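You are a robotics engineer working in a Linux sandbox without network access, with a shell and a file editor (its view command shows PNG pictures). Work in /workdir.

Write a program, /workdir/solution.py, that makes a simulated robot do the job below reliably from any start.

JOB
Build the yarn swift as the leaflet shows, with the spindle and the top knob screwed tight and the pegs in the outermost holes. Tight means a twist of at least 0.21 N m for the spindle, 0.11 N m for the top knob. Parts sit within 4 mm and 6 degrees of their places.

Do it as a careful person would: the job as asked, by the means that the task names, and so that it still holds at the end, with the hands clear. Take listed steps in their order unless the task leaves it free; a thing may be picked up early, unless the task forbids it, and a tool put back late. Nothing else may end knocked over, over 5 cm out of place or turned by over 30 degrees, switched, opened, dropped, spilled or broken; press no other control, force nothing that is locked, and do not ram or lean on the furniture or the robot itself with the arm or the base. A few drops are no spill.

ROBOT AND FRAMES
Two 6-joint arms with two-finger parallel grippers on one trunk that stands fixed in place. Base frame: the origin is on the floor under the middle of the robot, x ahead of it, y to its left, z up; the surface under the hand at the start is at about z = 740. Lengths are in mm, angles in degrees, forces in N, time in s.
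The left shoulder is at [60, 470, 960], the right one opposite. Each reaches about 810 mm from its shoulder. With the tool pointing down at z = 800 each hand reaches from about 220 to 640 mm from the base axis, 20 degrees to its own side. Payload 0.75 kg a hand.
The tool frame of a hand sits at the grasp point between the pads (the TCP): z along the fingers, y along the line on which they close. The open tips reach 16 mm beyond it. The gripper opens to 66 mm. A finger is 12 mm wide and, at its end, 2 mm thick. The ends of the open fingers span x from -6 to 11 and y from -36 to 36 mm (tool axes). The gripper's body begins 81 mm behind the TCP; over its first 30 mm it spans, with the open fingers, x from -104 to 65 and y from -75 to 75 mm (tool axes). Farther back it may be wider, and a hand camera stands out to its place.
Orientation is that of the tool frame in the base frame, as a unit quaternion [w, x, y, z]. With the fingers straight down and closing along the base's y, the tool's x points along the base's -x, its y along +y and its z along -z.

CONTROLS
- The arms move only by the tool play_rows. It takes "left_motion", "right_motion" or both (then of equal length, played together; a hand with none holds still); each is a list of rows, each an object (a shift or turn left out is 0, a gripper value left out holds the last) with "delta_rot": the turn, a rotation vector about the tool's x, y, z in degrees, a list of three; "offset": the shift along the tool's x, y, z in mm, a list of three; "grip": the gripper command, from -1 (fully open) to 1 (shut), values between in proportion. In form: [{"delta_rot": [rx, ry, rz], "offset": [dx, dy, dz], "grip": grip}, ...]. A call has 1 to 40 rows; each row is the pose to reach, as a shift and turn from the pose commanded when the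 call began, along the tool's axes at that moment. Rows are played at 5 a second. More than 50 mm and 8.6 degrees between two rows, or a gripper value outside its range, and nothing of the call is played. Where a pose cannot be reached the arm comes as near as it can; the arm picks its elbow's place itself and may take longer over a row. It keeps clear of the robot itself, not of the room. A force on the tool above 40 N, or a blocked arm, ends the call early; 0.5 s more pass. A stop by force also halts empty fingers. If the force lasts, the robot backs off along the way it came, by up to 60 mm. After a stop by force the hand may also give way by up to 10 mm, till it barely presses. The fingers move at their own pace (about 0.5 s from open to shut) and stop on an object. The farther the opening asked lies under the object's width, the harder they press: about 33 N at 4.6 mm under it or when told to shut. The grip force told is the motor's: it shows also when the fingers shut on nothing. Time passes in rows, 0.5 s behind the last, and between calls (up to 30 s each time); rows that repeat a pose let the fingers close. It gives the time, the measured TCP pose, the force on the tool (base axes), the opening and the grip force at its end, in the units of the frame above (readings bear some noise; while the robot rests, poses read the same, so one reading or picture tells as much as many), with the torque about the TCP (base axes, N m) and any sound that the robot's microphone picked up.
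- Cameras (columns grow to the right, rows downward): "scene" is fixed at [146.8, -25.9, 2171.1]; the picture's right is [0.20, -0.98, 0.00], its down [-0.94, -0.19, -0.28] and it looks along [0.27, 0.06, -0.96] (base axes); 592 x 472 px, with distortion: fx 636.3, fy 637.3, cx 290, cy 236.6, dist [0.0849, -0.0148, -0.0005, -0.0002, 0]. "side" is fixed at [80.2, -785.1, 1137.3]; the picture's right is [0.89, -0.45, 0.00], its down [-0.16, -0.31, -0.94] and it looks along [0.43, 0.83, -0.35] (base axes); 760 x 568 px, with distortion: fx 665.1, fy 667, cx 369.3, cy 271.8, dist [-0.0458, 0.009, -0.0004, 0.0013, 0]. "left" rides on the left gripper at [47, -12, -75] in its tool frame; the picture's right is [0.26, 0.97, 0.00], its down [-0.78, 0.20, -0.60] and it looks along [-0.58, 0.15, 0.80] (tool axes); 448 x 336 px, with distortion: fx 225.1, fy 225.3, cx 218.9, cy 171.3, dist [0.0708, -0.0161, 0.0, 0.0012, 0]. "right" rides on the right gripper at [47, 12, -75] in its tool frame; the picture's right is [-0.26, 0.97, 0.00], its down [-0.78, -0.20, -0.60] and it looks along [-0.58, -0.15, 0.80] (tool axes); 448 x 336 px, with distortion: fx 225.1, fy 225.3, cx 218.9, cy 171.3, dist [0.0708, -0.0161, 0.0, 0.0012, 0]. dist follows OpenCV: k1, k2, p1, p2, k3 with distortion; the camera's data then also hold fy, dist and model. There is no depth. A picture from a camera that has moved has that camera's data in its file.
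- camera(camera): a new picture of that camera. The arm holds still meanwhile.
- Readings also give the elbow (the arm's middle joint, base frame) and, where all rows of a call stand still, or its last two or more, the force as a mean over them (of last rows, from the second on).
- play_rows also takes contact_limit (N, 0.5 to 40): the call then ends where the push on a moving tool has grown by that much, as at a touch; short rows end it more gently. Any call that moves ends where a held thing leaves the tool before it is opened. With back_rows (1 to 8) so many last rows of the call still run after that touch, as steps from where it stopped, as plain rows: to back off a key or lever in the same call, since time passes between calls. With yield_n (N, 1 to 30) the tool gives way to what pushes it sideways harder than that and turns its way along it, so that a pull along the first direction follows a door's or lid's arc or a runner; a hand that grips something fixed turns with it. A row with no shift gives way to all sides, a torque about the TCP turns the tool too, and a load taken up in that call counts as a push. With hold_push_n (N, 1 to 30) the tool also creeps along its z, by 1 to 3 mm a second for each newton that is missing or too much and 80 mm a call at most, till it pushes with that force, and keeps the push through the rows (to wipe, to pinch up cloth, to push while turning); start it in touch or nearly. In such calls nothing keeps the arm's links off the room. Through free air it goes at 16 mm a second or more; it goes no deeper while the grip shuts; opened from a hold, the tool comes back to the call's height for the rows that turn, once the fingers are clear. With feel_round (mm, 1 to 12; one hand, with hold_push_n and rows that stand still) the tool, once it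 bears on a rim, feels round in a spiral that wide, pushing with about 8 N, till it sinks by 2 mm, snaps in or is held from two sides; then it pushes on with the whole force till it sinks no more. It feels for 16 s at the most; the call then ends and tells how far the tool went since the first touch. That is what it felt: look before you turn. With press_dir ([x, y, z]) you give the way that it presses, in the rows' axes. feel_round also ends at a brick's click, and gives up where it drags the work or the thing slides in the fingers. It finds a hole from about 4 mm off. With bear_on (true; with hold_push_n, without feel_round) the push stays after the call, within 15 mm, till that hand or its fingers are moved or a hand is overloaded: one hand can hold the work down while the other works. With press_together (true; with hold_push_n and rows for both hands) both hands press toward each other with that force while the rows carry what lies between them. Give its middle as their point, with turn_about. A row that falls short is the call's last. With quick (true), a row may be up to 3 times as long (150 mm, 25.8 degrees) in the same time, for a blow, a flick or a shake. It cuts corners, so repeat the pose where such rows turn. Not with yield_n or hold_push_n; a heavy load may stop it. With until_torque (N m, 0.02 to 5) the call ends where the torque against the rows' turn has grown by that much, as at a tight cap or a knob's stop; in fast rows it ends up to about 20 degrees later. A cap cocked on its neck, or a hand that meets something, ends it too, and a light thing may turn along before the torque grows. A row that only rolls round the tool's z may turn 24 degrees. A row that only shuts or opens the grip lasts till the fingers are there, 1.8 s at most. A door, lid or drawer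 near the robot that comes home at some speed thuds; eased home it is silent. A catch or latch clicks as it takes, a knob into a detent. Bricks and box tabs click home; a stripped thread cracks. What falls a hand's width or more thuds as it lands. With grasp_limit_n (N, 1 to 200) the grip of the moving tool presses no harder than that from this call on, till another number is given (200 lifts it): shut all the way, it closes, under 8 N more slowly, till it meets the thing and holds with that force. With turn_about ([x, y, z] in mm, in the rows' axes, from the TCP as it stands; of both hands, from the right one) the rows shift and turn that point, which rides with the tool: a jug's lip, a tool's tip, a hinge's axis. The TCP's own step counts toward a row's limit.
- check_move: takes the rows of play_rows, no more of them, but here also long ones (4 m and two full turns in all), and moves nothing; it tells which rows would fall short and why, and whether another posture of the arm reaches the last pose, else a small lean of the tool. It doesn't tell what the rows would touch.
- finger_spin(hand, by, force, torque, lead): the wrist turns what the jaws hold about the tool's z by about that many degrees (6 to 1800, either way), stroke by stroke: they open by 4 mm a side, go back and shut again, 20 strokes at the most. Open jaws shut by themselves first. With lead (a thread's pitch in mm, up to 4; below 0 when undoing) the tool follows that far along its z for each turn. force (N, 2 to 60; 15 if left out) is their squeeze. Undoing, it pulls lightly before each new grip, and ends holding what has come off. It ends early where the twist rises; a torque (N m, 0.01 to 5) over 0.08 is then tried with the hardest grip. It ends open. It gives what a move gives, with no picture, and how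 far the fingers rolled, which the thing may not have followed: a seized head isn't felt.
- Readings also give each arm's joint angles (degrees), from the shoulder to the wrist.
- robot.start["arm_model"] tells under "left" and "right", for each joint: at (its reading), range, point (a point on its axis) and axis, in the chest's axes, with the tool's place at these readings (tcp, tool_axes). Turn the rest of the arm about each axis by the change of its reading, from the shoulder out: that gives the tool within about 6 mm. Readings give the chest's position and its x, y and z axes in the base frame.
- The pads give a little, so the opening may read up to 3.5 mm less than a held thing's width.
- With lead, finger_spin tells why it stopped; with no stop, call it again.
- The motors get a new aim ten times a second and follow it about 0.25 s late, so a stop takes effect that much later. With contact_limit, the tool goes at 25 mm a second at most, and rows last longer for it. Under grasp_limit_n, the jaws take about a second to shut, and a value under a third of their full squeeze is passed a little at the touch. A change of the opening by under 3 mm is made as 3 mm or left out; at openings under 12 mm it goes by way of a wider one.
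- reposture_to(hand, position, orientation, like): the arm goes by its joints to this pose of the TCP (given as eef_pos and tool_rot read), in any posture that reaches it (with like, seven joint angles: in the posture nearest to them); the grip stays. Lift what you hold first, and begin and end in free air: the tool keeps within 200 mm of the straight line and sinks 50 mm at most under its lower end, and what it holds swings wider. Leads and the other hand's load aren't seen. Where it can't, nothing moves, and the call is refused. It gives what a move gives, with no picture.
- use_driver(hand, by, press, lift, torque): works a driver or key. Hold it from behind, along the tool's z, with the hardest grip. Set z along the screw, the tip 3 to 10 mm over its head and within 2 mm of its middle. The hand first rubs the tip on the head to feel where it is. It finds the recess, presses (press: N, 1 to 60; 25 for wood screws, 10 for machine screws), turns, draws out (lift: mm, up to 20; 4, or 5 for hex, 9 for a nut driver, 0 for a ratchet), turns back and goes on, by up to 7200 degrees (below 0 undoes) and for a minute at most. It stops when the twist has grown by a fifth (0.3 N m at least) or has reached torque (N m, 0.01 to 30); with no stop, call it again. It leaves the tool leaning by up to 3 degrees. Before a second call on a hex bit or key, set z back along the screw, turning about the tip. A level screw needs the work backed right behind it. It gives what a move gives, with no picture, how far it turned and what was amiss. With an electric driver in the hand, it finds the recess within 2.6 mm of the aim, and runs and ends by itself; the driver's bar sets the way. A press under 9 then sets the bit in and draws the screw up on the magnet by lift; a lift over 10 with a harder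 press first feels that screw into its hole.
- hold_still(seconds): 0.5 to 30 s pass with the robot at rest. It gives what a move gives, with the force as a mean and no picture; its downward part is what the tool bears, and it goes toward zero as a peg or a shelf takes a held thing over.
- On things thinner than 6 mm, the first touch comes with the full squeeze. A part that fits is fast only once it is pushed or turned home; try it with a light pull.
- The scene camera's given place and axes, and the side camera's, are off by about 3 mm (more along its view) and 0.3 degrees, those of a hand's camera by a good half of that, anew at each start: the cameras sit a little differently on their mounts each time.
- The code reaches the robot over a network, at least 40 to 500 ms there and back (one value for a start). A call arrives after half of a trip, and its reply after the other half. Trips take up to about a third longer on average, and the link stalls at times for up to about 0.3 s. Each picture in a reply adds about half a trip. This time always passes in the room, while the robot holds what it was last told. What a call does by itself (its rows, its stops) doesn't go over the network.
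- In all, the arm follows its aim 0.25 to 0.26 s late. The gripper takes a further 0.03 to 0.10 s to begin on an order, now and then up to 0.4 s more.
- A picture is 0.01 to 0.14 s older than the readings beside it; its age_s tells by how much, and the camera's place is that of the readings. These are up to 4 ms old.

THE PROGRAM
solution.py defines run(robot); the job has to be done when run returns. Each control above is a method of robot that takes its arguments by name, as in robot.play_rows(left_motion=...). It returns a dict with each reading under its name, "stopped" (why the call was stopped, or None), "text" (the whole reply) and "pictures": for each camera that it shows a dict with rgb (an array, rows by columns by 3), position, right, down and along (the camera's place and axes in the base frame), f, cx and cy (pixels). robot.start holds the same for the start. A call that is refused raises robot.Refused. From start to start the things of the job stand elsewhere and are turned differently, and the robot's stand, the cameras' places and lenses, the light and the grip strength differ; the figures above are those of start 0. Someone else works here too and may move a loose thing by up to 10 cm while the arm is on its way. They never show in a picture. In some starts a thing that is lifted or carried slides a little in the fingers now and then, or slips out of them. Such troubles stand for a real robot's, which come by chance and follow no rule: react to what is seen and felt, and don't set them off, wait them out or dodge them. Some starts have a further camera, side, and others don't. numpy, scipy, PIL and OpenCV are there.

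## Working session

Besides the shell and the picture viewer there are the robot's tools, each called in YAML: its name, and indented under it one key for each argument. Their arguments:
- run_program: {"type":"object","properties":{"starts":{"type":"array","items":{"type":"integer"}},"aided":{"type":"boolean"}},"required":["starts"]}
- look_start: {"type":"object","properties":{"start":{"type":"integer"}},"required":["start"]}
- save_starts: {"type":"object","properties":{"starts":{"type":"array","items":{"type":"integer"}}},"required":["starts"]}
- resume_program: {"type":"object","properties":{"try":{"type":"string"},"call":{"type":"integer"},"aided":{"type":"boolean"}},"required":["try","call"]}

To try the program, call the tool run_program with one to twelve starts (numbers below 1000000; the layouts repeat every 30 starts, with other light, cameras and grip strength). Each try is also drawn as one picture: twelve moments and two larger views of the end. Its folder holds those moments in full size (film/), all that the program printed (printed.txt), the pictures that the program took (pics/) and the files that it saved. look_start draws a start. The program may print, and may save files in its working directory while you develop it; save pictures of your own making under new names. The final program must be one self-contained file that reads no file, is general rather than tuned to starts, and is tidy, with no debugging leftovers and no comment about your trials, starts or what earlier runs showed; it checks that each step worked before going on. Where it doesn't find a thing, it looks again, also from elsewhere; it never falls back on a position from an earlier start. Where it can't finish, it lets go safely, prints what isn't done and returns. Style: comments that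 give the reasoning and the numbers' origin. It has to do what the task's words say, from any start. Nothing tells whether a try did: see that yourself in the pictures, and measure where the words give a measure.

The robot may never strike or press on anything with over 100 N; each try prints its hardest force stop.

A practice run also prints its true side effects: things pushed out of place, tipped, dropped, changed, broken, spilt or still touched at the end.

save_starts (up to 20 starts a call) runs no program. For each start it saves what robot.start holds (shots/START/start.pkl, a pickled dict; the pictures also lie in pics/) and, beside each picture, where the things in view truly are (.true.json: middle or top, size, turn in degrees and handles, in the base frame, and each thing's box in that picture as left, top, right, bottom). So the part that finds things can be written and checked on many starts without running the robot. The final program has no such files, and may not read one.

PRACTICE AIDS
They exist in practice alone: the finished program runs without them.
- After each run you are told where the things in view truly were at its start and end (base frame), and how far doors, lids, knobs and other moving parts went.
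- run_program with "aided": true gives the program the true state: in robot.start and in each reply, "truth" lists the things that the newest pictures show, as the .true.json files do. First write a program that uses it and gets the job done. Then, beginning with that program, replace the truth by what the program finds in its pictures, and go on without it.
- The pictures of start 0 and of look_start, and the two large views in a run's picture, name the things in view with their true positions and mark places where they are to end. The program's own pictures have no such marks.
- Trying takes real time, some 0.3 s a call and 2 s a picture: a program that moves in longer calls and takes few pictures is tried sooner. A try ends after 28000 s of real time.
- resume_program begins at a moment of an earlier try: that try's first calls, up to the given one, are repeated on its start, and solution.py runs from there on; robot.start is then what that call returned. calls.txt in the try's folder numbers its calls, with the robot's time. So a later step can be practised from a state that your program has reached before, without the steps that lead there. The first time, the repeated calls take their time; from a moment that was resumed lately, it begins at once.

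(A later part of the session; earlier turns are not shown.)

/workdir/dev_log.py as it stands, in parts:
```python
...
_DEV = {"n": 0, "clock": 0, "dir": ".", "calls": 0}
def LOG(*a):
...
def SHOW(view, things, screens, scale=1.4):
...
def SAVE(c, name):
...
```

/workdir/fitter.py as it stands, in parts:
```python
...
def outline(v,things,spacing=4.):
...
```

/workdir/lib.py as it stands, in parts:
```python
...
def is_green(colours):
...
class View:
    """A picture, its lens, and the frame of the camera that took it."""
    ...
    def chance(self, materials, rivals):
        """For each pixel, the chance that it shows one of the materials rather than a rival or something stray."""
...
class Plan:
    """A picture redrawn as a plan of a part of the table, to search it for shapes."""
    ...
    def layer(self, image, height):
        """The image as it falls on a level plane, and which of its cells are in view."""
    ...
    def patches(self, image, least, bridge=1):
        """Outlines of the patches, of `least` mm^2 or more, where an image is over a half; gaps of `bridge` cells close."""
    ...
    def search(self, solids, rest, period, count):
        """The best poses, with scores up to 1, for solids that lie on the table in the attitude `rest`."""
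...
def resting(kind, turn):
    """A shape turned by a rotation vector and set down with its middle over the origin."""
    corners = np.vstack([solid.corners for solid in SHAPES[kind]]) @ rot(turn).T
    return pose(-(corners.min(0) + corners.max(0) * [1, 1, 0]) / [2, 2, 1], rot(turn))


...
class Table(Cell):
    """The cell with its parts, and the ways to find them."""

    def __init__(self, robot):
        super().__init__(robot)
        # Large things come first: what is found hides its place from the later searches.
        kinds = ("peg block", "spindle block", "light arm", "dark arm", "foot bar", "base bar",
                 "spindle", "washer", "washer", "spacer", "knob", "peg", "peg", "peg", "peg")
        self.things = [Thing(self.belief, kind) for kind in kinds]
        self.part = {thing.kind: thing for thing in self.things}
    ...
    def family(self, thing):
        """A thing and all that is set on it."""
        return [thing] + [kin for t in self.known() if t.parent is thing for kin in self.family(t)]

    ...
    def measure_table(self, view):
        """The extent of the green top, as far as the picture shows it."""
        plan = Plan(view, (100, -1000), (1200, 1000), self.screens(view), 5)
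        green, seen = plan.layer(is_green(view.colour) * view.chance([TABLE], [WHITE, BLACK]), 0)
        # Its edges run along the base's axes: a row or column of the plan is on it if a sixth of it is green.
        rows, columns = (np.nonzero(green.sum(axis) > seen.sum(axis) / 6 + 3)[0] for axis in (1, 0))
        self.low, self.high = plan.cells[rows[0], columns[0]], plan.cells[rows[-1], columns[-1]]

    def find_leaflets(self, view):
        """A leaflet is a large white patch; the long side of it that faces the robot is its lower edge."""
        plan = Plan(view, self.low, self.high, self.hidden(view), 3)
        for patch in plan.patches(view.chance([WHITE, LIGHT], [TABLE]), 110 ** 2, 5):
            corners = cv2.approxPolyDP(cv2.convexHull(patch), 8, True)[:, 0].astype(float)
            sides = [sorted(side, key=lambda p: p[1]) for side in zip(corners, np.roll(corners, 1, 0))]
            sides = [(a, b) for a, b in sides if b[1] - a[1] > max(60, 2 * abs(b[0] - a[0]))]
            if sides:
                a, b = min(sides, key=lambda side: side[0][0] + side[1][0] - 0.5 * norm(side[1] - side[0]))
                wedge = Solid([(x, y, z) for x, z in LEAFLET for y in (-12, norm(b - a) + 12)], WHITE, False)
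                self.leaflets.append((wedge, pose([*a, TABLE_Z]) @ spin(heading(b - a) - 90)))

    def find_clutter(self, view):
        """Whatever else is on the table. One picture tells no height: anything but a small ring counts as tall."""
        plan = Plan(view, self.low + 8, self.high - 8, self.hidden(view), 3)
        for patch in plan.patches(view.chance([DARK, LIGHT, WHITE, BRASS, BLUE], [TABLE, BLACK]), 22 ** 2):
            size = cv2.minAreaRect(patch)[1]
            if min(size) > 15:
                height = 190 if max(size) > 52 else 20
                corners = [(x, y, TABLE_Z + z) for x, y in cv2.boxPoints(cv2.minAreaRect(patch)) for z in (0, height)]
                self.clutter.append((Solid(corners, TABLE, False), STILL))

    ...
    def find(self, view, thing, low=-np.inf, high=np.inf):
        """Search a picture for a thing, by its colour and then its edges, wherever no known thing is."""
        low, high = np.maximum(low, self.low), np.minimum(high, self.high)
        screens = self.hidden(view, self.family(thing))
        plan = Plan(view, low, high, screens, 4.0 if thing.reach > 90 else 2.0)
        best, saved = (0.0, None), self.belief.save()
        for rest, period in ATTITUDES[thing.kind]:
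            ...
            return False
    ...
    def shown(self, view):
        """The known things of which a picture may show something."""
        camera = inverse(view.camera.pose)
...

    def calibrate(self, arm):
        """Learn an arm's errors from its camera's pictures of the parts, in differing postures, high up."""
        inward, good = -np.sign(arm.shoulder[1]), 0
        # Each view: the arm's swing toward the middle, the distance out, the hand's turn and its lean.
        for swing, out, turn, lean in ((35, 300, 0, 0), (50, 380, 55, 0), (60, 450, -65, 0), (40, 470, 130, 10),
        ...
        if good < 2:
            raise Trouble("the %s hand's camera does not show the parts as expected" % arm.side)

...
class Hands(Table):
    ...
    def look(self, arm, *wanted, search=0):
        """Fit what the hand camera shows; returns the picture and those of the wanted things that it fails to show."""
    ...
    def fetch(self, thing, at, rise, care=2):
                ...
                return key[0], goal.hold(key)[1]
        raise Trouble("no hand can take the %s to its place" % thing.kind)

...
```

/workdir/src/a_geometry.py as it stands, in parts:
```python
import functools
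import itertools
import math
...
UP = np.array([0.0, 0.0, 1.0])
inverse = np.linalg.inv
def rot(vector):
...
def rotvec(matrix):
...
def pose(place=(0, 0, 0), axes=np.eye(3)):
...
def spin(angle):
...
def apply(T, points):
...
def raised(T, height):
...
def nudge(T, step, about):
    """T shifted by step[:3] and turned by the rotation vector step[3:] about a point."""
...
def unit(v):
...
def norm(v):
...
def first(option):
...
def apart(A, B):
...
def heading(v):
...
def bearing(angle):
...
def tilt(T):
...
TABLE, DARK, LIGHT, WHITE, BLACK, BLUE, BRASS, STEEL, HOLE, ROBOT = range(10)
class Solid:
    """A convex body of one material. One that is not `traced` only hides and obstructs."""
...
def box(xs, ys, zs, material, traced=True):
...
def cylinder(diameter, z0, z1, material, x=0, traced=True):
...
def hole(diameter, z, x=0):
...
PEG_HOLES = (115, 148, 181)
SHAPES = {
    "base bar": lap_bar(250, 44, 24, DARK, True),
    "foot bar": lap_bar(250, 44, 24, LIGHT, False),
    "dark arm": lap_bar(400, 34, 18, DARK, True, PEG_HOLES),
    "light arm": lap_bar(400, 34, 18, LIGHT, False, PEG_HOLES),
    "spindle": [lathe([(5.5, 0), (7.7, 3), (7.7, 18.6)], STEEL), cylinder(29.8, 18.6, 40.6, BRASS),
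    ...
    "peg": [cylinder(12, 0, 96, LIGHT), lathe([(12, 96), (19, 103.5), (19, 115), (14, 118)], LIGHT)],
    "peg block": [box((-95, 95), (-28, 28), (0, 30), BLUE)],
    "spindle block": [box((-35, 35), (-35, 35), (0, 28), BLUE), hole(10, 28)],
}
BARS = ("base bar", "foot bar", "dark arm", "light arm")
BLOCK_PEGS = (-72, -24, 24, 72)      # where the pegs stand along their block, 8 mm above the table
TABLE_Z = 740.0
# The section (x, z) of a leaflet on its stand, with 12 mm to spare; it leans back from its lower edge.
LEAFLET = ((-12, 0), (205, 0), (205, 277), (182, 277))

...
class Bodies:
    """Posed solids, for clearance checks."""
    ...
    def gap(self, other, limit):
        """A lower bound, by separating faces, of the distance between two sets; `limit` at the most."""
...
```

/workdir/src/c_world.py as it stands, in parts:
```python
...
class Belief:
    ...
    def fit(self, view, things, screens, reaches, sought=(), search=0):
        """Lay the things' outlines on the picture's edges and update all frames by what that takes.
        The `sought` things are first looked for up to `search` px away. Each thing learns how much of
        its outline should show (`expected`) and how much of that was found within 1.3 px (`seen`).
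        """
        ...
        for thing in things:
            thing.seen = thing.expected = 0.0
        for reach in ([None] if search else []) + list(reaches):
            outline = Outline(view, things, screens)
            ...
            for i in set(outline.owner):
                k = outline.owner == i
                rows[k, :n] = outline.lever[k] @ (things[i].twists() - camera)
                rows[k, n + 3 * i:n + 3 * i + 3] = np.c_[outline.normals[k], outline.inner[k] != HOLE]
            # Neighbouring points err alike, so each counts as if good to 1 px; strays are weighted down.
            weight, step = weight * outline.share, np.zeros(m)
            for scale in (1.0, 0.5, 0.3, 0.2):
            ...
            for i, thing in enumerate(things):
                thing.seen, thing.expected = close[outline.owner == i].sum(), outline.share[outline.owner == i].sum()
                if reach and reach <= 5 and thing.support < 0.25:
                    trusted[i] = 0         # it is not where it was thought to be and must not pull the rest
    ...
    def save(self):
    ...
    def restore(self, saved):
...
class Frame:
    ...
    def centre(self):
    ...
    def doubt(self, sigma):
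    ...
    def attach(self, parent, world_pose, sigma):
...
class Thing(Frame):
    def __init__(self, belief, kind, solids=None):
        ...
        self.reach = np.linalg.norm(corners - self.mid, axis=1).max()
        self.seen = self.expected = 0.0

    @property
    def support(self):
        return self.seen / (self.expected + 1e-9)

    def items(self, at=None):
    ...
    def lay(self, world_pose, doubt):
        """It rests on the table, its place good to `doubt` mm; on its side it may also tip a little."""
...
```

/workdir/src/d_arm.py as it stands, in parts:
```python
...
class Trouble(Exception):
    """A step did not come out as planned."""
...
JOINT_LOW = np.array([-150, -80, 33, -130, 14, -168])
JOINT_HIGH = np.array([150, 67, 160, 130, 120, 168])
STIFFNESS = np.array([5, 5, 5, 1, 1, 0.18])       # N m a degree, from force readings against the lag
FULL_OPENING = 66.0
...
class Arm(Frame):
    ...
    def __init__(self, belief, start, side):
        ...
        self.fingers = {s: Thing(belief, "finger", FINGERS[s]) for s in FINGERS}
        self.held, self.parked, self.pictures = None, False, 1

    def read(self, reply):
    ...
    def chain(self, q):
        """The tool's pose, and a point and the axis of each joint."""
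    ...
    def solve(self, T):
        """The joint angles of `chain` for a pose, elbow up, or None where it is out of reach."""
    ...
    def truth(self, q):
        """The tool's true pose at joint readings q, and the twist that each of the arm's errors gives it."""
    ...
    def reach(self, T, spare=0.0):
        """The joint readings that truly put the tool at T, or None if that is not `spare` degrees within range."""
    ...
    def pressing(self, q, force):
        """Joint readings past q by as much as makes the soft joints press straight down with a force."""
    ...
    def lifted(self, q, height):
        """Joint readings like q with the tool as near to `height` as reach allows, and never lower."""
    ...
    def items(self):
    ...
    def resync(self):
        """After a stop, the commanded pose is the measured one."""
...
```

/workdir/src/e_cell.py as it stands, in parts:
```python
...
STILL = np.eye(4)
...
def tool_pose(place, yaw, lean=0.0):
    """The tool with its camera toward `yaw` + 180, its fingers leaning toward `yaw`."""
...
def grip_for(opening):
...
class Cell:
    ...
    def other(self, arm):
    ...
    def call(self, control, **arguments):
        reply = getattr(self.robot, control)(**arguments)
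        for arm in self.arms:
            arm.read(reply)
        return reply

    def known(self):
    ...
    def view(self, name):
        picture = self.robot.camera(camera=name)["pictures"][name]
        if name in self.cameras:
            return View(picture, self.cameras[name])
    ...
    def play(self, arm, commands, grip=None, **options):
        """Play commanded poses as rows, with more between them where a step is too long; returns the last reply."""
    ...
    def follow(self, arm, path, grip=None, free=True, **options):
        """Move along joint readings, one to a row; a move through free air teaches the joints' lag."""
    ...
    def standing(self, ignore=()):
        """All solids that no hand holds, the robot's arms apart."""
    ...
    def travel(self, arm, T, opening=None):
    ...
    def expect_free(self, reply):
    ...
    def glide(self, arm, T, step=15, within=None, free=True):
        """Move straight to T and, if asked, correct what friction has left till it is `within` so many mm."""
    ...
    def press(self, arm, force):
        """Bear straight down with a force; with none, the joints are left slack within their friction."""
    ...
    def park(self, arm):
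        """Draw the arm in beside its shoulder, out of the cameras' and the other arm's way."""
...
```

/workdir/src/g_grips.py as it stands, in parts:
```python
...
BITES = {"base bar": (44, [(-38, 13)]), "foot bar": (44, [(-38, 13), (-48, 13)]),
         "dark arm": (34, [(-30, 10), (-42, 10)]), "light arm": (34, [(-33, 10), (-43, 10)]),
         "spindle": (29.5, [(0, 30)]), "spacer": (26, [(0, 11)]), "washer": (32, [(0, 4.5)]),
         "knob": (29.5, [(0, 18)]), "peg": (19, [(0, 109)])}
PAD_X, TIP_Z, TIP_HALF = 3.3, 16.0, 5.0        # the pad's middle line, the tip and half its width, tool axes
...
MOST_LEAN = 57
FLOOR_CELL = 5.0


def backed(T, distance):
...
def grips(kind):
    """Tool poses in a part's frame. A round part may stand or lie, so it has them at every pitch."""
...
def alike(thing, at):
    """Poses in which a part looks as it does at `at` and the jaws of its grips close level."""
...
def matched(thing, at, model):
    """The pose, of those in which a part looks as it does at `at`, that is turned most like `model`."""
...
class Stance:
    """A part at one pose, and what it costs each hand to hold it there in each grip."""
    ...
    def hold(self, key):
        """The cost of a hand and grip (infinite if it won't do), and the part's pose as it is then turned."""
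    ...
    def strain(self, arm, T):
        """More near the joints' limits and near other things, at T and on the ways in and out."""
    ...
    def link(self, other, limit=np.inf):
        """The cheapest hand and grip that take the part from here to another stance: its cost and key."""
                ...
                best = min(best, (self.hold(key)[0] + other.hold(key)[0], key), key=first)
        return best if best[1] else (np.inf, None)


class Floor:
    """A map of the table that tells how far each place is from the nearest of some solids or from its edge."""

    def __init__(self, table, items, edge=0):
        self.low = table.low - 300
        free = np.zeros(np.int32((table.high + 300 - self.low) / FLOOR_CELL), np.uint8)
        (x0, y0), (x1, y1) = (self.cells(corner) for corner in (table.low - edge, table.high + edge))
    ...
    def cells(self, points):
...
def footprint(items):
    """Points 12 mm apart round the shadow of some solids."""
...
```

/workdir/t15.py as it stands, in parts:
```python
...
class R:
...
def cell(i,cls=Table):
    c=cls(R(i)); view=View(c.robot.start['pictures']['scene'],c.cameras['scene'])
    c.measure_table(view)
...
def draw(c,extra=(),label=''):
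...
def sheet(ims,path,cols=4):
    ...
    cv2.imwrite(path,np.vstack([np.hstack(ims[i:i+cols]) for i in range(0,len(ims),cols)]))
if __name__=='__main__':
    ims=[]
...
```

View /workdir/v/c.png

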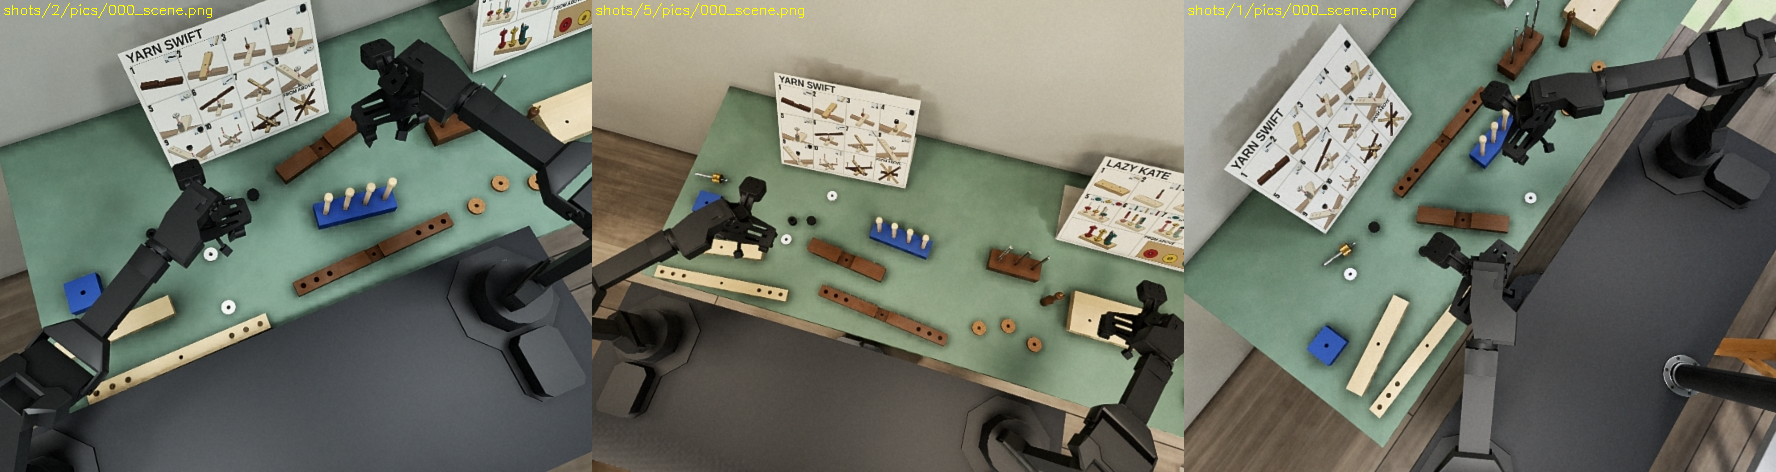

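View /workdir/v/b.png

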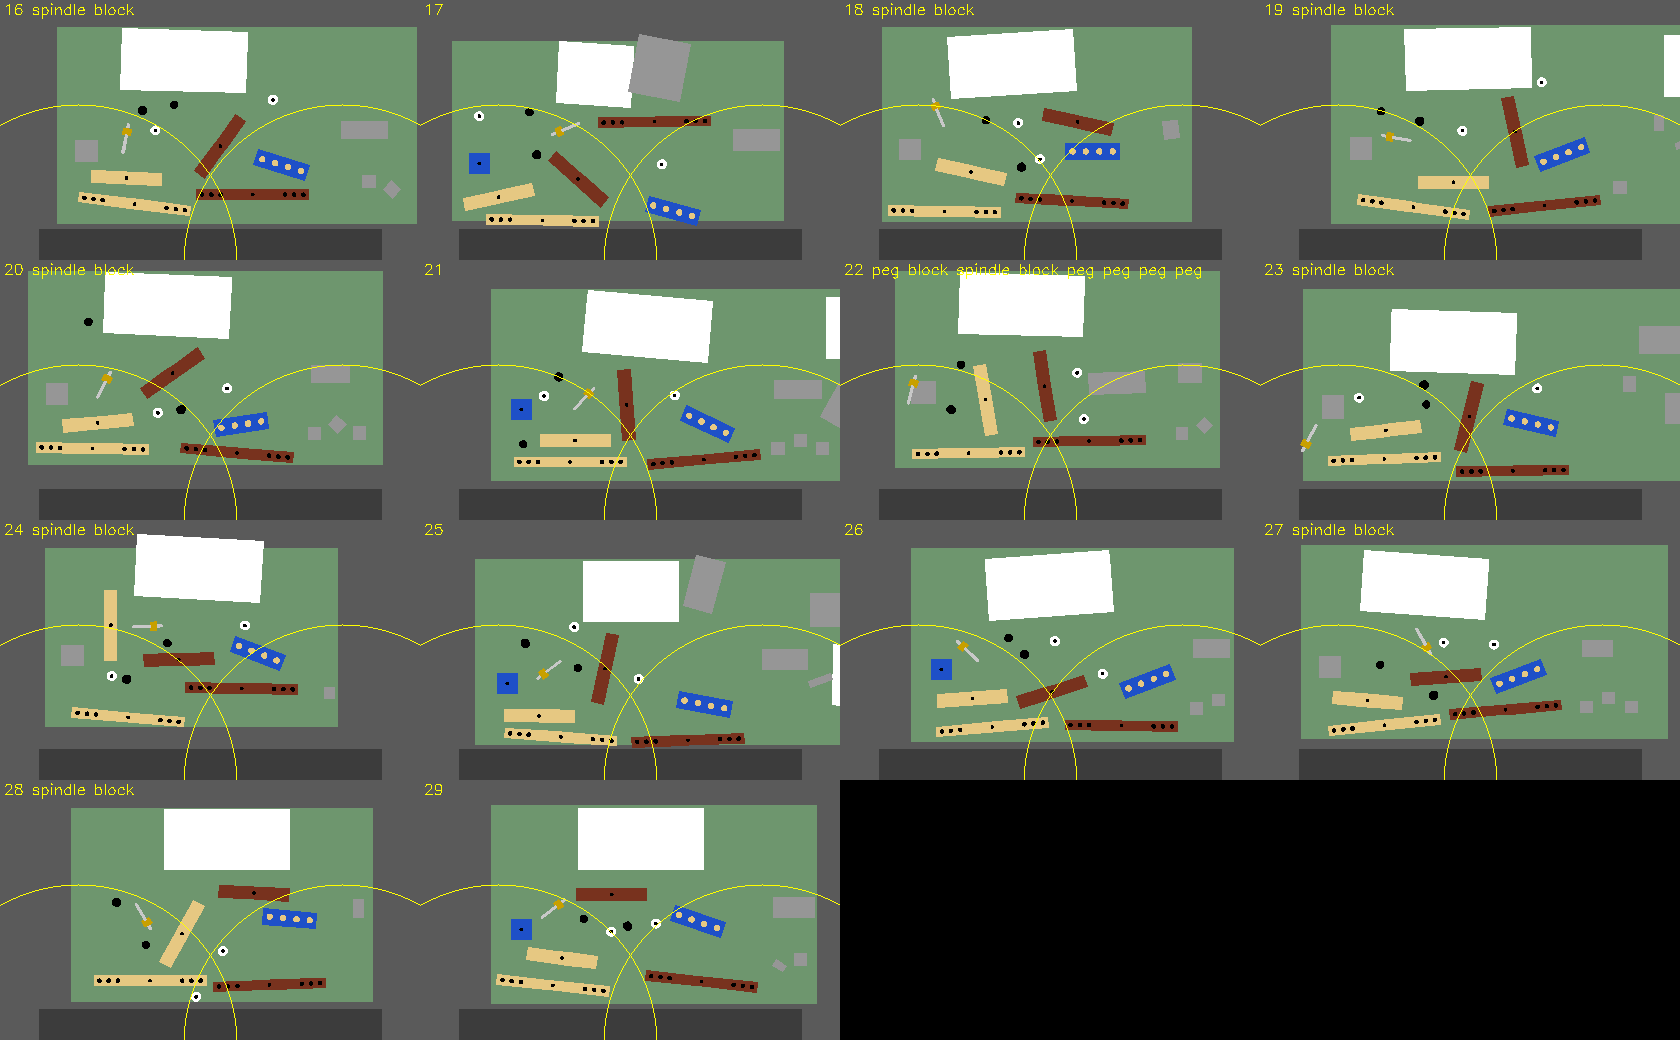

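```bash
cd /workdir && cp -r src src_ctx3 && python3 - <<'E'
def sub(path, old, new):
    s=open(path).read(); assert s.count(old)==1,(path,old,s.count(old)); open(path,'w').write(s.replace(old,new))
# ---- world
p='src/c_world.py'
sub(p,'''        its outline should show (`expected`) and how much of that was found within 1.3 px (`seen`).''',
'''        its outline should show (`expected`), how much of that was found within 1.3 px (`seen`), and
        whether its holes are missing (`blank`), as they are where a bar has slid along itself.''')
sub(p,'''            thing.seen = thing.expected = 0.0
        for reach''','''            thing.seen, thing.expected, thing.blank = 0.0, 0.0, False
        for reach''')
sub(p,'''                thing.seen, thing.expected = close[outline.owner == i].sum(), outline.share[outline.owner == i].sum()
''','''                k = outline.owner == i
                holes = k & (outline.inner == HOLE)
                thing.seen, thing.expected = close[k].sum(), outline.share[k].sum()
                thing.blank = close[holes].sum() < 0.25 * (outline.share[holes].sum() - 3)
''')
sub(p,'''        self.seen = self.expected = 0.0

    @property
    def support(self):
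        return self.seen / (self.expected + 1e-9)
''','''        self.seen, self.expected, self.blank = 0.0, 0.0, False
        self.seated = self.tight = False

    @property
    def support(self):
        return self.seen / (self.expected + 1e-9)

    @property
    def root(self):
        return self.parent.root if isinstance(self.parent, Thing) else self
''')
# ---- cell
p='src/e_cell.py'
sub(p,'''        reply = getattr(self.robot, control)(**arguments)
''','''        try:
            reply = getattr(self.robot, control)(**arguments)
        except self.robot.Refused as refusal:
            raise Trouble("a call was refused: %s" % refusal)
''')
sub(p,'''        picture = self.robot.camera(camera=name)["pictures"][name]
''','''        picture = self.call("camera", camera=name)["pictures"][name]
''')
sub(p,'''        for arm in self.arms:
            arm.read(reply)
        return reply
''','''        if control != "camera":
            for arm in self.arms:
                arm.read(reply)
        return reply
''')
E
cat > src/f_survey.py <<'E'
# ---------------------------------------------------------------- finding the parts

def resting(kind, turn):
    """A shape turned by a rotation vector and set down with its middle over the origin."""
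    corners = np.vstack([solid.corners for solid in SHAPES[kind]]) @ rot(turn).T
    return pose(-(corners.min(0) + corners.max(0) * [1, 1, 0]) / [2, 2, 1], rot(turn))


# How each kind may rest, the usual way first, and after how many degrees of yaw it looks the same again.
ATTITUDES = {kind: [(STILL, 180)] for kind in BARS + ("peg block",)}
ATTITUDES.update({"spindle block": [(STILL, 90)], "washer": [(STILL, 1)], "knob": [(STILL, 1)],
                  "spacer": [(STILL, 1), (resting("spacer", [0, 90, 0]), 180)],
                  "spindle": [(resting("spindle", [0, 90, 0]), 360)], "peg": [(resting("peg", [0, 88, 0]), 360)]})
# Views from a hand high over the table: the arm's swing toward the middle, the distance out, the hand's
# turn and its lean. They differ enough to tell the arm's errors apart.
OUTLOOKS = ((35, 300, 0, 0), (50, 380, 55, 0), (60, 450, -65, 0), (40, 470, 130, 10),
            (20, 350, 45, -15), (65, 340, -20, 15), (45, 400, 0, -20))


def support(things):
    """The share of some things' outlines that the last fit found; a few points alone prove nothing."""
    return sum(thing.seen for thing in things) / max(8, sum(thing.expected for thing in things))


class Table(Cell):
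    """The cell with its parts, and the ways to find them."""

    def __init__(self, robot):
        super().__init__(robot)
        # Large things come first: what is found hides its place from the later searches.
        kinds = ("peg block", "spindle block", "light arm", "dark arm", "foot bar", "base bar",
                 "spindle", "washer", "washer", "spacer", "knob", "peg", "peg", "peg", "peg")
        self.things = [Thing(self.belief, kind) for kind in kinds]
        self.part = {thing.kind: thing for thing in self.things}
        self.washers, self.pegs = ([t for t in self.things if t.kind == kind] for kind in ("washer", "peg"))
        self.base, self.dark = self.part["base bar"], self.part["dark arm"]
        self.low = self.high = None

    def family(self, thing):
        """A thing and all that is set on it."""
        return [thing] + [kin for t in self.things if t.parent is thing for kin in self.family(t)]

    def hidden(self, view, but=()):
        return self.screens(view) + [item for thing in self.known() if thing not in but for item in thing.items()]

    def measure_table(self, view):
        """The extent of the green top, as far as the picture shows it."""
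        plan = Plan(view, (100, -1000), (1200, 1000), self.screens(view), 5)
        green, seen = plan.layer(is_green(view.colour) * view.chance([TABLE], [WHITE, BLACK]), 0)
        # Its edges run along the base's axes: a row or column of the plan is on it if a sixth of it is green.
        rows, columns = (np.nonzero(green.sum(axis) > seen.sum(axis) / 6 + 3)[0] for axis in (1, 0))
        if not len(rows) or not len(columns):
            raise Trouble("the table is not seen")
        self.low, self.high = plan.cells[rows[0], columns[0]], plan.cells[rows[-1], columns[-1]]

    def find_leaflets(self, view):
        """A leaflet is a large white patch; the long side of it that faces the robot is its lower edge."""
        self.leaflets = []
        plan = Plan(view, self.low, self.high, self.hidden(view), 3)
        for patch in plan.patches(view.chance([WHITE, LIGHT], [TABLE]), 110 ** 2, 5):
            corners = cv2.approxPolyDP(cv2.convexHull(patch), 8, True)[:, 0].astype(float)
            sides = [sorted(side, key=lambda p: p[1]) for side in zip(corners, np.roll(corners, 1, 0))]
            sides = [(a, b) for a, b in sides if b[1] - a[1] > max(60, 2 * abs(b[0] - a[0]))]
            if sides:
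                a, b = min(sides, key=lambda side: side[0][0] + side[1][0] - 0.5 * norm(side[1] - side[0]))
                wedge = Solid([(x, y, z) for x, z in LEAFLET for y in (-12, norm(b - a) + 12)], WHITE, False)
                self.leaflets.append((wedge, pose([*a, TABLE_Z]) @ spin(heading(b - a) - 90)))

    def find_clutter(self, view):
        """Whatever else is on the table. One picture tells no height: anything but a small ring counts as tall."""
        plan, self.clutter = Plan(view, self.low + 8, self.high - 8, self.hidden(view), 3), []
        for patch in plan.patches(view.chance([DARK, LIGHT, WHITE, BRASS, BLUE], [TABLE, BLACK]), 22 ** 2):
            size = cv2.minAreaRect(patch)[1]
            if min(size) > 15:
                height = 190 if max(size) > 52 else 20
                corners = [(x, y, TABLE_Z + z) for x, y in cv2.boxPoints(cv2.minAreaRect(patch)) for z in (0, height)]
                self.clutter.append((Solid(corners, TABLE, False), STILL))

    def suppose(self, thing, T):
        """Take a thing, with all that is set on it, to rest at T within 10 mm. The pegs come in their block."""
        thing.lay(T, 10)
        if thing.kind == "peg block":
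            for peg, x in zip(self.pegs, BLOCK_PEGS):
                if peg.parent is thing:
                    peg.attach(thing, T @ pose([x, 0, 8]), [0.4, 0.4, 0.1, 0.5, 0.5, 0])
        for kin in self.family(thing):
            kin.known = True

    def find(self, view, thing, attitudes, low=-np.inf, high=np.inf):
        """Search a picture for a thing, by its colour and then its edges, wherever no known thing is."""
        low, high = np.maximum(low, self.low), np.minimum(high, self.high)
        screens = self.hidden(view, self.family(thing))
        plan = Plan(view, low, high, screens, 4.0 if thing.reach > 90 else 2.0)
        best, saved, notes = (0.22, None), self.belief.save(), []
        for rest, period in attitudes:
            # From above, a knob's head hides its boss.
            for score, T in plan.search(thing.solids[thing.kind == "knob":], rest, period, 3):
                if score > best[0]:
                    self.suppose(thing, T)
                    self.belief.fit(view, self.family(thing), screens, (6, 4, 3, 3))
                    best = max(best, (score * thing.support, self.belief.save()), key=first)
                    notes.append((round(float(score), 2), round(float(thing.support), 2), thing.place[:2].round()))  # DEV
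                    self.belief.restore(saved)
        LOG("find", thing.kind, bool(best[1]), notes)
        if best[1]:
            self.belief.restore(best[1])
        return thing.known

    def shown(self, view):
        """The known things of which a picture may show something."""
        camera = inverse(view.camera.pose)
        corner = math.atan(norm(view.size / 2 / view.focal)) + 0.1

        def in_view(thing):
            mid = apply(camera, thing.centre)
            return norm(mid) < thing.reach or math.acos(mid[2] / norm(mid)) < corner + math.asin(thing.reach / norm(mid))

        return [thing for thing in self.known() if in_view(thing)]

    def explain(self, view, groups, guesses=(), search=0, enough=0.6):
        """Fit a picture so that it shows each group of things; returns the least support, or 0 with nothing changed.

        The fit starts from the belief and then from each guess (frames and their states) till it shows
        `enough` of every group's outline. With `search`, the first group may be so many pixels off.
        """
        screens, saved, best = self.screens(view), self.belief.save(), (0.4, None)
        for guess in [{}, *guesses]:
            for frame, state in guess.items():
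                frame.state = state
            things = list(dict.fromkeys(self.shown(view) + sum(groups, [])))
            self.belief.fit(view, things, screens, (7, 5, 3, 3), groups[0], search)
            least = min(map(support, groups))
            # A lone bar's straight edges fit anywhere along it; only its holes place it.
            if any(len(group) == 1 and group[0].kind in BARS and group[0].blank for group in groups):
                least /= 2.5
            LOG("explain", [(g[0].kind, round(sum(t.seen for t in g)), round(sum(t.expected for t in g)), "blank" * int(g[0].blank)) for g in groups])
            best = max(best, (least, self.belief.save()), key=first)
            self.belief.restore(saved)
            if least >= enough:
                break
        if best[1]:
            self.belief.restore(best[1])
        SHOW(view, things, screens)
        return best[0] if best[1] else 0

    def outlooks(self, arm):
        """Pictures of the table from a hand, one after another."""
        inward = -np.sign(arm.shoulder[1])
        self.park(self.other(arm))
        for swing, out, turn, lean in OUTLOOKS:
            place = arm.shoulder + bearing(inward * swing) * out + UP * 50
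            self.travel(arm, tool_pose(place, inward * (swing + turn), lean), FULL_OPENING)
            yield self.view(arm.side)

    def calibrate(self, arm):
        """Learn an arm's errors from its camera's pictures of the things that the scene camera has placed."""
        good = 0
        for view in self.outlooks(arm):
            things, screens, saved = self.shown(view), self.screens(view), self.belief.save()
            # Six degrees of error are 24 px, and a roll moves the picture's corners as much again.
            for roll in (0, -4, 4) if good == 0 else (0,):
                arm.state[5] += roll
                self.belief.fit(view, things, screens, (14, 10, 7, 5, 3, 3), things, 36 if good < 2 else 16)
                LOG("calibrate", arm.side, roll, round(sum(t.seen for t in things)), round(sum(t.expected for t in things)), arm.state[:9])
                if sum(thing.seen for thing in things) > 40 and support(things) > 0.55:
                    good += 1
                    break
                self.belief.restore(saved)
            SHOW(view, things, screens)
            if good == 4:
                break
        if good < 2:
            raise Trouble("the %s hand's camera does not show the parts as expected" % arm.side)

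    def overview(self):
        for arm in self.arms:
            self.park(arm)
        return self.view("scene")

    def survey(self):
        view = self.overview()
        self.measure_table(view)
        for peg in self.pegs:
            peg.parent = self.part["peg block"]
        for thing in self.things:
            if thing.kind == "spindle":
                self.find_leaflets(view)       # before the small parts, which its figures could pass for
            if not thing.known and not thing.parent:
                self.find(view, thing, ATTITUDES[thing.kind][:1])
        self.find_clutter(view)
        SHOW(view, self.known(), self.screens(view))
        for arm in (self.right, self.left):
            self.calibrate(arm)

    def lose(self, thing):
        """A thing is not where it was thought to be."""
        thing.attach(None, thing.pose, np.zeros(6))
        thing.seated = thing.seated and len(self.family(thing)) > 1
        thing.tight = False
        for kin in self.family(thing):
            kin.known = False

    def upper_cross(self):
        """The bars that show best where the swift's axis is, the lower of them first."""
        return [t for t in self.family(self.dark if self.dark.seated else self.base) if t.kind in BARS]

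    def turned(self, frame, most, step):
        """Guesses in which a frame is turned about its own axis, the smallest turns first."""
        return [{frame: frame.state @ spin(sign * a)} for a in range(step, most + 1, step) for sign in (1, -1)]

    def find_swift(self, view):
        """Follow the swift, which may have been pushed by up to 100 mm (50 px) and whose arms turn freely."""
        cross = self.upper_cross()
        self.base.doubt([60, 60, 0, 0, 0, 5])
        cross[0].doubt([0, 0, 0, 0, 0, 5])
        if not self.explain(view, [cross], self.turned(cross[0], 90, 6), 54):
            raise Trouble("the swift is not seen")
        if cross[0] is not self.base:
            feet = [self.base, self.part["foot bar"]]
            self.explain(view, [feet, cross], [{self.base: self.base.state @ spin(a), self.dark: spin(-a) @ self.dark.state}
                                               for a in sorted(range(-42, 43, 6), key=abs)])

    def refind(self, view, thing):
        """Search near where a thing last was, then everywhere."""
        attitudes, place = ATTITUDES[thing.kind], thing.centre[:2]
        near = place[0] > 0 and self.find(view, thing, attitudes, place - thing.reach - 130, place + thing.reach + 130)
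        return near or self.find(view, thing, attitudes)

    def review(self):
        """Check everything against a picture from above, and find again what has been moved or dropped."""
        view = self.overview()
        saved, built = self.belief.save(), self.part["foot bar"].seated
        for thing in self.known():
            if not thing.parent:
                thing.doubt([1.5, 1.5, 0, 0, 0, 0.5])
        self.belief.fit(view, self.known(), self.screens(view), (3, 3, 3))
        SHOW(view, self.known(), self.screens(view))
        LOG("review", [(t.kind, round(t.seen), round(t.expected)) for t in self.known() if t.support < 0.6])
        doubtful = [thing for thing in self.known() if thing.expected > 4 and thing.support < 0.35]
        self.belief.restore(saved)             # the same picture again and again would only feign certainty
        for thing in doubtful:
            if not thing.parent and not (thing is self.base and built):
                self.lose(thing)
        if built and set(doubtful) & set(self.upper_cross()):
            self.find_swift(view)
        for thing in self.things:
            if not thing.known and not thing.parent:
                self.refind(view, thing)
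        self.find_clutter(view)

    def seek(self, thing):
        """Look from elsewhere for a thing that the scene camera does not show."""
        sides = (self.view(name) for name in self.cameras if name != "scene")
        for view in itertools.chain(sides, *map(self.outlooks, self.arms)):
            self.belief.fit(view, self.shown(view), self.screens(view), (7, 5, 3, 3))
            if self.refind(view, thing):
                return
        raise Trouble("the %s is nowhere to be seen" % thing.kind)


E
python3 - <<'E'
def sub(path, old, new):
    s=open(path).read(); assert s.count(old)==1,(path,old,s.count(old)); open(path,'w').write(s.replace(old,new))
p='/workdir/src/g_grips.py'
sub(p,'''        return best if best[1] else (np.inf, None)
''','''        return best if best[1] else (np.inf, None)

    def effort(self, other, limit=np.inf):
        """The cost of getting the part to another stance, directly or by setting it down once on the way."""
        direct = self.link(other, limit)[0]
        if min(direct, limit) < RELAY:
            return direct
        return min(direct, RELAY + (self.link(self)[0] + other.link(other)[0]) / 2)
''')
sub(p,'''FLOOR_CELL = 5.0
''','''RELAY = 2.5                            # what a change of grip on the table costs; a 40 degree lean costs 1
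FLOOR_CELL = 5.0
''')
E
cat > src/h_hands.py <<'E'
# ---------------------------------------------------------------- taking up and setting down

class Hands(Table):
    """Taking parts up and setting them down."""
    reserved = []                          # the floor that the swift needs

    def spots(self, thing, near):
        """Free resting poses for a part, the roomiest of those near a place first, and no two much alike."""
        floor = Floor(self, self.standing([thing]) + self.reserved)
        places = np.array([(x, y, TABLE_Z) for x in np.arange(self.low[0], self.high[0], 15)
                           for y in np.arange(self.low[1], self.high[1], 15)])
        rest, period = ATTITUDES[thing.kind][0]
        yaws = np.arange(0, period, 15 if thing.kind in BARS else 30)
        room = np.array([floor.room(places, footprint(thing.items(spin(yaw) @ rest))) for yaw in yaws])
        cost = (1 - np.minimum(room, 45) / 45) ** 2 + np.linalg.norm((places - near)[:, :2], axis=1) / 400
        cost[room < 15] = np.inf
        while cost.min() < np.inf:
            k, i = np.unravel_index(cost.argmin(), cost.shape)
            yield cost[k, i], pose(places[i]) @ spin(yaws[k]) @ rest
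            cost[k, np.linalg.norm(places - places[i], axis=1) < 50] = np.inf

    def relay(self, start, goal, limit=np.inf):
        """The best stance on the table by way of which a part gets to its goal, if it costs under `limit`."""
        best, near = (limit, None), (start.at[:3, 3] + goal.at[:3, 3]) / 2
        for n, (cost, at) in enumerate(self.spots(start.thing, near)):
            if cost >= best[0] or n > (60 if best[1] or limit < np.inf else 400):
                break
            stance = Stance(self, start.thing, at)
            cost += goal.link(stance, best[0] - cost)[0]
            if cost < best[0]:
                best = min(best, (cost + start.link(stance, best[0] - cost)[0], stance), key=first)
        return best[1]

    def sight(self, arm, thing):
        """Measure a resting part from where the hand is."""
        guesses = []
        if thing.parent:
            thing.root.doubt([2, 2, 0, 0, 0, 1])
        else:
            thing.lay(thing.pose, 5)
            if thing.kind in ("spindle", "peg"):       # from far, one end is easily taken for the other
                middle = apply(thing.pose, [0, 0, 29.6]) if thing.kind == "spindle" else thing.centre
                guesses = [{thing: nudge(thing.pose, np.r_[0, 0, 0, UP * 180], middle)}]
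        before = thing.centre
        if not self.explain(self.view(arm.side), [[thing]], guesses, 16, 0.75):
            raise Trouble("the %s is not where it was" % thing.kind)
        LOG("sight", thing.kind, thing.centre - before)

    def tell_apart(self):
        """From far the spacer and the knob are both black discs: see which of them fits one in a close picture."""
        spacer, knob = self.part["spacer"], self.part["knob"]
        stances = [Stance(self, thing, thing.pose) for thing in (spacer, knob)]
        stance = min(stances, key=lambda s: s.link(s)[0])
        key = stance.link(stance)[1]
        if not key:
            raise Trouble("no hand reaches the spacer or the knob")
        self.park(self.other(key[0]))
        self.travel(key[0], backed(stance.hold(key)[1] @ grips(stance.thing.kind)[key[1]], 50), FULL_OPENING)
        view, saved, options = self.view(key[0].side), self.belief.save(), []
        far = (knob if stance.thing is spacer else spacer).pose
        for here, there in ((spacer, knob), (knob, spacer)):
            here.lay(stance.at, 5)
            there.lay(far, 5)
            options.append((self.explain(view, [[here]], search=16), self.belief.save()))
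            self.belief.restore(saved)
        LOG("tell apart", [o[0] for o in options])
        if not max(options, key=first)[0]:
            raise Trouble("the spacer and the knob are not told apart")
        self.belief.restore(max(options, key=first)[1])

    def set_jaws(self, arm, opening):
        self.expect_free(self.call("play_rows", **{arm.side + "_motion": [{"grip": grip_for(opening)}]}))

    def between_jaws(self, arm, thing):
        """Whether the opening fits a part's width; the pads give by up to 3.5 mm and lobes take 2 more."""
        return -5.5 < arm.opening - BITES[thing.kind][0] < 2

    def shut_on(self, arm, thing):
        self.set_jaws(arm, 0)
        LOG("shut", thing.kind, arm.opening)
        if not self.between_jaws(arm, thing):
            raise Trouble("the %s is not between the jaws" % thing.kind)

    def clasp(self, arm, thing):
        """Shut the jaws on a part, which centres it and squares it with the pads."""
        self.shut_on(arm, thing)
        held = inverse(arm.pose) @ thing.pose
        across = held[:3, 1] if thing.kind in BARS else unit(np.cross(held[:3, 2], np.cross([0, 1, 0], held[:3, 2])))
        square = np.degrees(np.cross(across, [0, np.sign(across[1]), 0]))
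        held = nudge(held, np.r_[0, 0, 0, square], np.zeros(3))
        held[1, 3] = 0
        arm.origin = thing.parent, thing.state
        arm.tool.attach(arm, arm.pose, np.zeros(6))
        thing.attach(arm.tool, arm.pose @ held, [1.5, 0.5, 1.5, 1, 2.5, 1])
        arm.held, thing.seated = thing, False
        arm.lag_cov[1:3, 0, 0] += 0.3 ** 2

    def check_load(self, arm, *groups, guesses=()):
        """Measure the held part, which may have slid or pivoted between the pads, and what it is to meet."""
        thing = arm.held
        if not self.between_jaws(arm, thing):
            raise Trouble("the %s has left the jaws" % thing.kind)
        thing.doubt([2, 0.2, 2, 0.3, 3, 0.3])
        slides = [(x, 0, z, 0, 0, 0) for x, z in ((0, 5), (5, 0), (-5, 0), (10, 0), (-10, 0), (0, -5))]
        slides += [(0, 0, 0, 0, angle, 0) for angle in (7, -7, 14, -14, 22, -22)]
        slides = [{thing: nudge(thing.state, np.array(slide, float), np.array([PAD_X, 0, 8]))} for slide in slides]
        before = thing.state
        if not self.explain(self.view(arm.side), [[thing], *groups], [*guesses, *slides]):
            raise Trouble("the %s or its place is not seen as expected" % thing.kind)
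        LOG("in hand", apply(thing.state, thing.mid) - apply(before, thing.mid), rotvec(thing.state[:3, :3] @ before[:3, :3].T))

    def reach_for(self, arm, thing, turned, grip):
        """Bring the open jaws round a part, looking twice on the way in."""
        def aim():
            T = matched(thing, thing.pose, turned)
            if apart(T, turned)[0] > 25 or apart(T, turned)[1] > 15:
                raise Trouble("the %s lies otherwise than was planned for" % thing.kind)
            return T @ grip

        self.park(self.other(arm))
        self.travel(arm, backed(aim(), 60), BITES[thing.kind][0] + 14)
        self.sight(arm, thing)
        self.glide(arm, backed(aim(), 25))
        self.sight(arm, thing)
        self.glide(arm, aim(), 8, 1.0)

    def pick(self, stance, key):
        arm, thing, turned = key[0], stance.thing, stance.hold(key)[1]
        self.reach_for(arm, thing, turned, grips(thing.kind)[key[1]])
        thing.state = thing.state @ inverse(thing.pose) @ matched(thing, thing.pose, turned)
        self.clasp(arm, thing)
        self.glide(arm, raised(arm.pose, stance.rise), 10)
        self.check_load(arm)

    def carry(self, arm, T, height):
        """The tool's pose that has the held part `height` above T."""
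        return raised(T, height) @ inverse(arm.held.state)

    def miss(self, arm, T):
        return (arm.pose @ arm.held.state)[:3, 3] - T[:3, 3]

    def release(self, arm, parent, T, sigma):
        thing = arm.held
        self.set_jaws(arm, BITES[thing.kind][0] + 9)
        arm.held = None
        thing.attach(parent, T, sigma)
        self.glide(arm, backed(arm.pose, 45), 10)

    def set_down(self, arm, goal, parent=None):
        thing = arm.held
        self.travel(arm, self.carry(arm, goal, 40))
        with contextlib.suppress(Trouble):         # seen or not, it is safest on the table
            self.check_load(arm)
        self.glide(arm, self.carry(arm, goal, 6), 10, 1.5)
        self.glide(arm, self.carry(arm, goal, -2.5), 3, free=False)
        LOG("down", self.miss(arm, goal))
        self.release(arm, parent, goal, [2, 2, 0.05, 0.02, 0.02, 1.5])
        self.sight(arm, thing)

    def resting_stance(self, thing):
        """A part where it is. One that is on the swift has to be lifted off the spindle."""
        on_swift = thing.parent and thing.root is self.base
        return Stance(self, thing, thing.pose, max(40, on_swift and TABLE_Z + ROD_TOP + 15 - thing.place[2] or 0))

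    def shift(self, start, stance):
        key = start.link(stance)[1]
        LOG("shift", start.thing.kind, key[0].side, lean(start.hold(key)[1] @ grips(start.thing.kind)[key[1]]), stance.at[:3, 3])
        self.pick(start, key)
        self.set_down(key[0], stance.hold(key)[1])

    def fetch(self, goal):
        """Get a part into a hand, in a grip that suits its goal; returns the arm and the goal as it is then turned."""
        thing = goal.thing
        for _ in range(3):
            start = self.resting_stance(thing)
            cost, key = start.link(goal)
            stance = self.relay(start, goal, cost - 1.5) if cost > RELAY else None
            LOG("fetch", thing.kind, cost, key and (key[0].side, lean(start.hold(key)[1] @ grips(thing.kind)[key[1]])))
            if stance:
                self.shift(start, stance)
            elif key:
                self.pick(start, key)
                return key[0], goal.hold(key)[1]
            else:
                break
        raise Trouble("no hand can take the %s to its place" % thing.kind)


E
cat > src/i_fits.py <<'E'
# ---------------------------------------------------------------- fitting and screwing

STROKE = 150                           # the wrist's turn to either side; its range is 175


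class Fitter(Hands):
    """Putting parts into and onto one another."""

    def jolt(self):
        """The swift has been touched: it may have slid on the table, and its arms may have turned."""
        self.base.doubt([1.5, 1.5, 0, 0, 0, 2])
        if self.dark.seated:
            self.dark.doubt([0.2, 0.2, 0, 0.1, 0.1, 2])

    def watch(self, arm, thing):
        """Measure a part that sits on the swift, and the swift."""
        cross = self.upper_cross()
        self.jolt()
        if not self.explain(self.view(arm.side), [cross, [thing]], self.turned(cross[0], 42, 7), 8):
            raise Trouble("the %s is not seen on the swift" % thing.kind)

    def align(self, arm):
        cross = self.upper_cross()
        self.check_load(arm, cross, guesses=self.turned(cross[0], 8, 4))

    def insert(self, arm, parent, seat, entry):
        """Lower the held part onto its seat, which it first touches from `entry` mm above."""
        thing = arm.held

        def lower(height, step, free=True):
            self.glide(arm, self.carry(arm, parent.pose @ seat, height), step, free=free)
            LOG("lower", height, self.miss(arm, parent.pose @ seat))
            return self.miss(arm, parent.pose @ seat)[2]

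        self.travel(arm, self.carry(arm, parent.pose @ seat, entry + 28))
        self.align(arm)
        height = lower(entry + 12, 8)
        self.align(arm)
        # Only ever downward: a joint that reverses stands still within its friction for several mm.
        for hover in (7, 4, 2):
            height = lower(min(entry + hover, height - 1), 2)
        depth = min(entry, 6)
        stuck = lower(entry - 6, 2, False) > entry - depth / 2
        # A push on an arm's end would tip the swift, so a peg is not felt in.
        if stuck and thing.kind != "peg":
            self.play(arm, [arm.command] * 3, hold_push_n=8, feel_round=4, press_dir=(-arm.pose[2, :3]).tolist())
            arm.resync()
            LOG("felt", self.miss(arm, parent.pose @ seat))
            stuck = self.miss(arm, parent.pose @ seat)[2] > entry - depth / 2
        if not stuck and entry > 8:
            lower(min(2, self.miss(arm, parent.pose @ seat)[2]), 5, False)
            stuck = lower(0 if thing.kind == "peg" else -3, 3, False) > 4.5
        self.jolt()
        if stuck:
            raise Trouble("the %s does not go into its place" % thing.kind)
        if thing.kind == "peg":
            self.align(arm)                # had it missed the hole, the swift would now be tipped

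    def draw_off(self, arm):
        """Lift the held part straight up till it is clear of the swift."""
        rise = TABLE_Z + ROD_TOP + 15 - Bodies(arm.held.items()).low[:, 2].min()
        if rise > 5 and norm((arm.held.place - self.base.place)[:2]) < 230:
            self.glide(arm, raised(arm.pose, rise), 8)

    def mount(self, goal, parent, entry):
        """Fetch a part, put it on its seat, let go and see that it sits there."""
        thing = goal.thing
        before = parent.pose
        arm, turned = self.fetch(goal)
        seat = inverse(before) @ turned
        for tries_left in (2, 1, 0):
            try:
                self.insert(arm, parent, seat, entry)
                break
            except Trouble as trouble:
                LOG("RETRY", trouble)
                if not tries_left or not self.between_jaws(arm, thing):
                    raise
                self.draw_off(arm)
        if thing.kind == "knob":               # it only perches on the rod till its thread has taken
            self.stroke(arm, 3)
        if thing.kind in BARS:                 # it may have settled a little turned in the jaws
            seat = seat if thing.kind != "dark arm" else matched(thing, seat, seat)
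        self.press(arm, 0)
        self.release(arm, parent, parent.pose @ seat, [0.5, 0.5, 3, 1.5, 1.5, 2 if thing.kind in BARS else 0])
        self.watch(arm, thing)
        off = inverse(seat) @ thing.state
        LOG("seated", thing.kind, off[:3, 3], rotvec(off[:3, :3]))
        # A spindle that is not yet screwed in leans in its hole by up to 7 degrees.
        if norm(off[:3, 3]) > 4 or tilt(off) > (9 if thing.kind == "spindle" else 6):
            raise Trouble("the %s does not sit in its place" % thing.kind)
        thing.seated = True

    def swing(self, angle):
        """Turn the swift's arms, holding the upper one beside the spindle."""
        bar = self.upper_cross()[-1]
        stance, options = Stance(self, bar, bar.pose, most_lean=30), []
        steps = np.linspace(0, angle, int(abs(angle) / 4) + 2)
        for ((arm, i), cost), T in itertools.product(stance.bounds.items(), stance.copies):
            grip = grips(bar.kind)[i]
            path = [arm.reach(backed(T @ spin(a) @ grip, back), 4) for a in steps[::3] for back in (0, 45)]
            if all(q is not None for q in path) and np.abs(np.diff(path, axis=0)).max() < 60:
                options.append((cost + stance.strain(arm, T @ grip), arm, T, grip))
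        cost, arm, turned, grip = min(options, key=first, default=(np.inf,) * 4)
        if cost == np.inf:
            raise Trouble("no hand can turn the swift's arms")
        self.reach_for(arm, bar, turned, grip)
        self.shut_on(arm, bar)
        start, grip = bar.pose, inverse(bar.pose) @ arm.pose
        path = [arm.reach(start @ spin(a) @ grip, -5) for a in steps[1:]]
        path = list(itertools.takewhile(lambda q: q is not None, path))
        reply = self.follow(arm, path or [arm.joints], free=False)
        self.dark.state = self.dark.state @ spin(heading((inverse(start) @ arm.pose @ inverse(grip))[:, 0]))
        self.expect_free(reply)
        self.set_jaws(arm, BITES[bar.kind][0] + 10)
        self.glide(arm, backed(arm.pose, 45), 10)
        self.watch(arm, bar)

    def over_axis(self, arm, thing, height, wrist):
        """Joint readings with the wrist's axis on an upright part's, `height` above its grip."""
        place = apply(thing.pose, [0, 0, BITES[thing.kind][1][0][1]]) + UP * (height + TIP_Z - 8)
        q = arm.reach(tool_pose(place, heading(place - arm.shoulder)), -3)
        if q is None:
            raise Trouble("the %s hand does not reach over the %s" % (arm.side, thing.kind))
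        return np.r_[q[:5], wrist]

    def twist(self, arm, reply):
        """The torque that the wrist puts on what it holds."""
        return -np.dot(reply[arm.side + "_torque"], arm.pose[:3, 2])

    def stroke(self, arm, push):
        """Bear down and roll the wrist clockwise to its end; true if the thread stops it sooner or grows stiff."""
        q = arm.pressing(arm.joints, push)
        self.press(arm, push)
        angles = np.linspace(q[5], arm.sense * STROKE, int(abs(arm.sense * STROKE - q[5]) / 8) + 2)[1:]
        reply = self.follow(arm, [np.r_[q[:5], a] for a in angles], free=False, until_torque=0.12)
        LOG("rolled", arm.joints[5], self.twist(arm, reply), reply[arm.side + "_contact_force"])
        if reply["stopped"] and "torque" not in reply["stopped"]:
            self.expect_free(reply)
        return bool(reply["stopped"]) or self.twist(arm, reply) > 0.22     # the wrist's own friction is 0.1

    def tighten(self, arm, torque, push):
        """Wind the soft wrist up in steps too small to overshoot, till it holds a torque twice running.

        Each reading is taken after a second's rest, in which the wrist's own friction dies away.
        """
        q, reading, held = arm.pressing(arm.joints, push), 0.0, 0
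        while held < 2 and abs(q[5]) < JOINT_HIGH[5] and abs(q[5] - arm.joints[5]) < 8:
            q[5] += arm.sense * np.clip((torque + 0.1 - reading) / STIFFNESS[5], 0.6, 2)
            reply = self.follow(arm, [q] * 6, free=False)
            self.expect_free(reply)
            reading, steps = self.twist(arm, reply), abs(q[5] - self.began)
            LOG("tighten", reading, arm.joints[5], q[5], arm.opening, arm.pose[2, 3], reply[arm.side + "_contact_force"])
            held = held + 1 if reading >= torque else 0
            if steps > 50:
                break
        return held == 2

    def screw(self, thing, seat, torque, push):
        """Run a part down its thread to a height over the base and tighten it, a stroke of the wrist at a time.

        The hand bears down as it turns, so that the table's friction holds the swift against the twist.
        """
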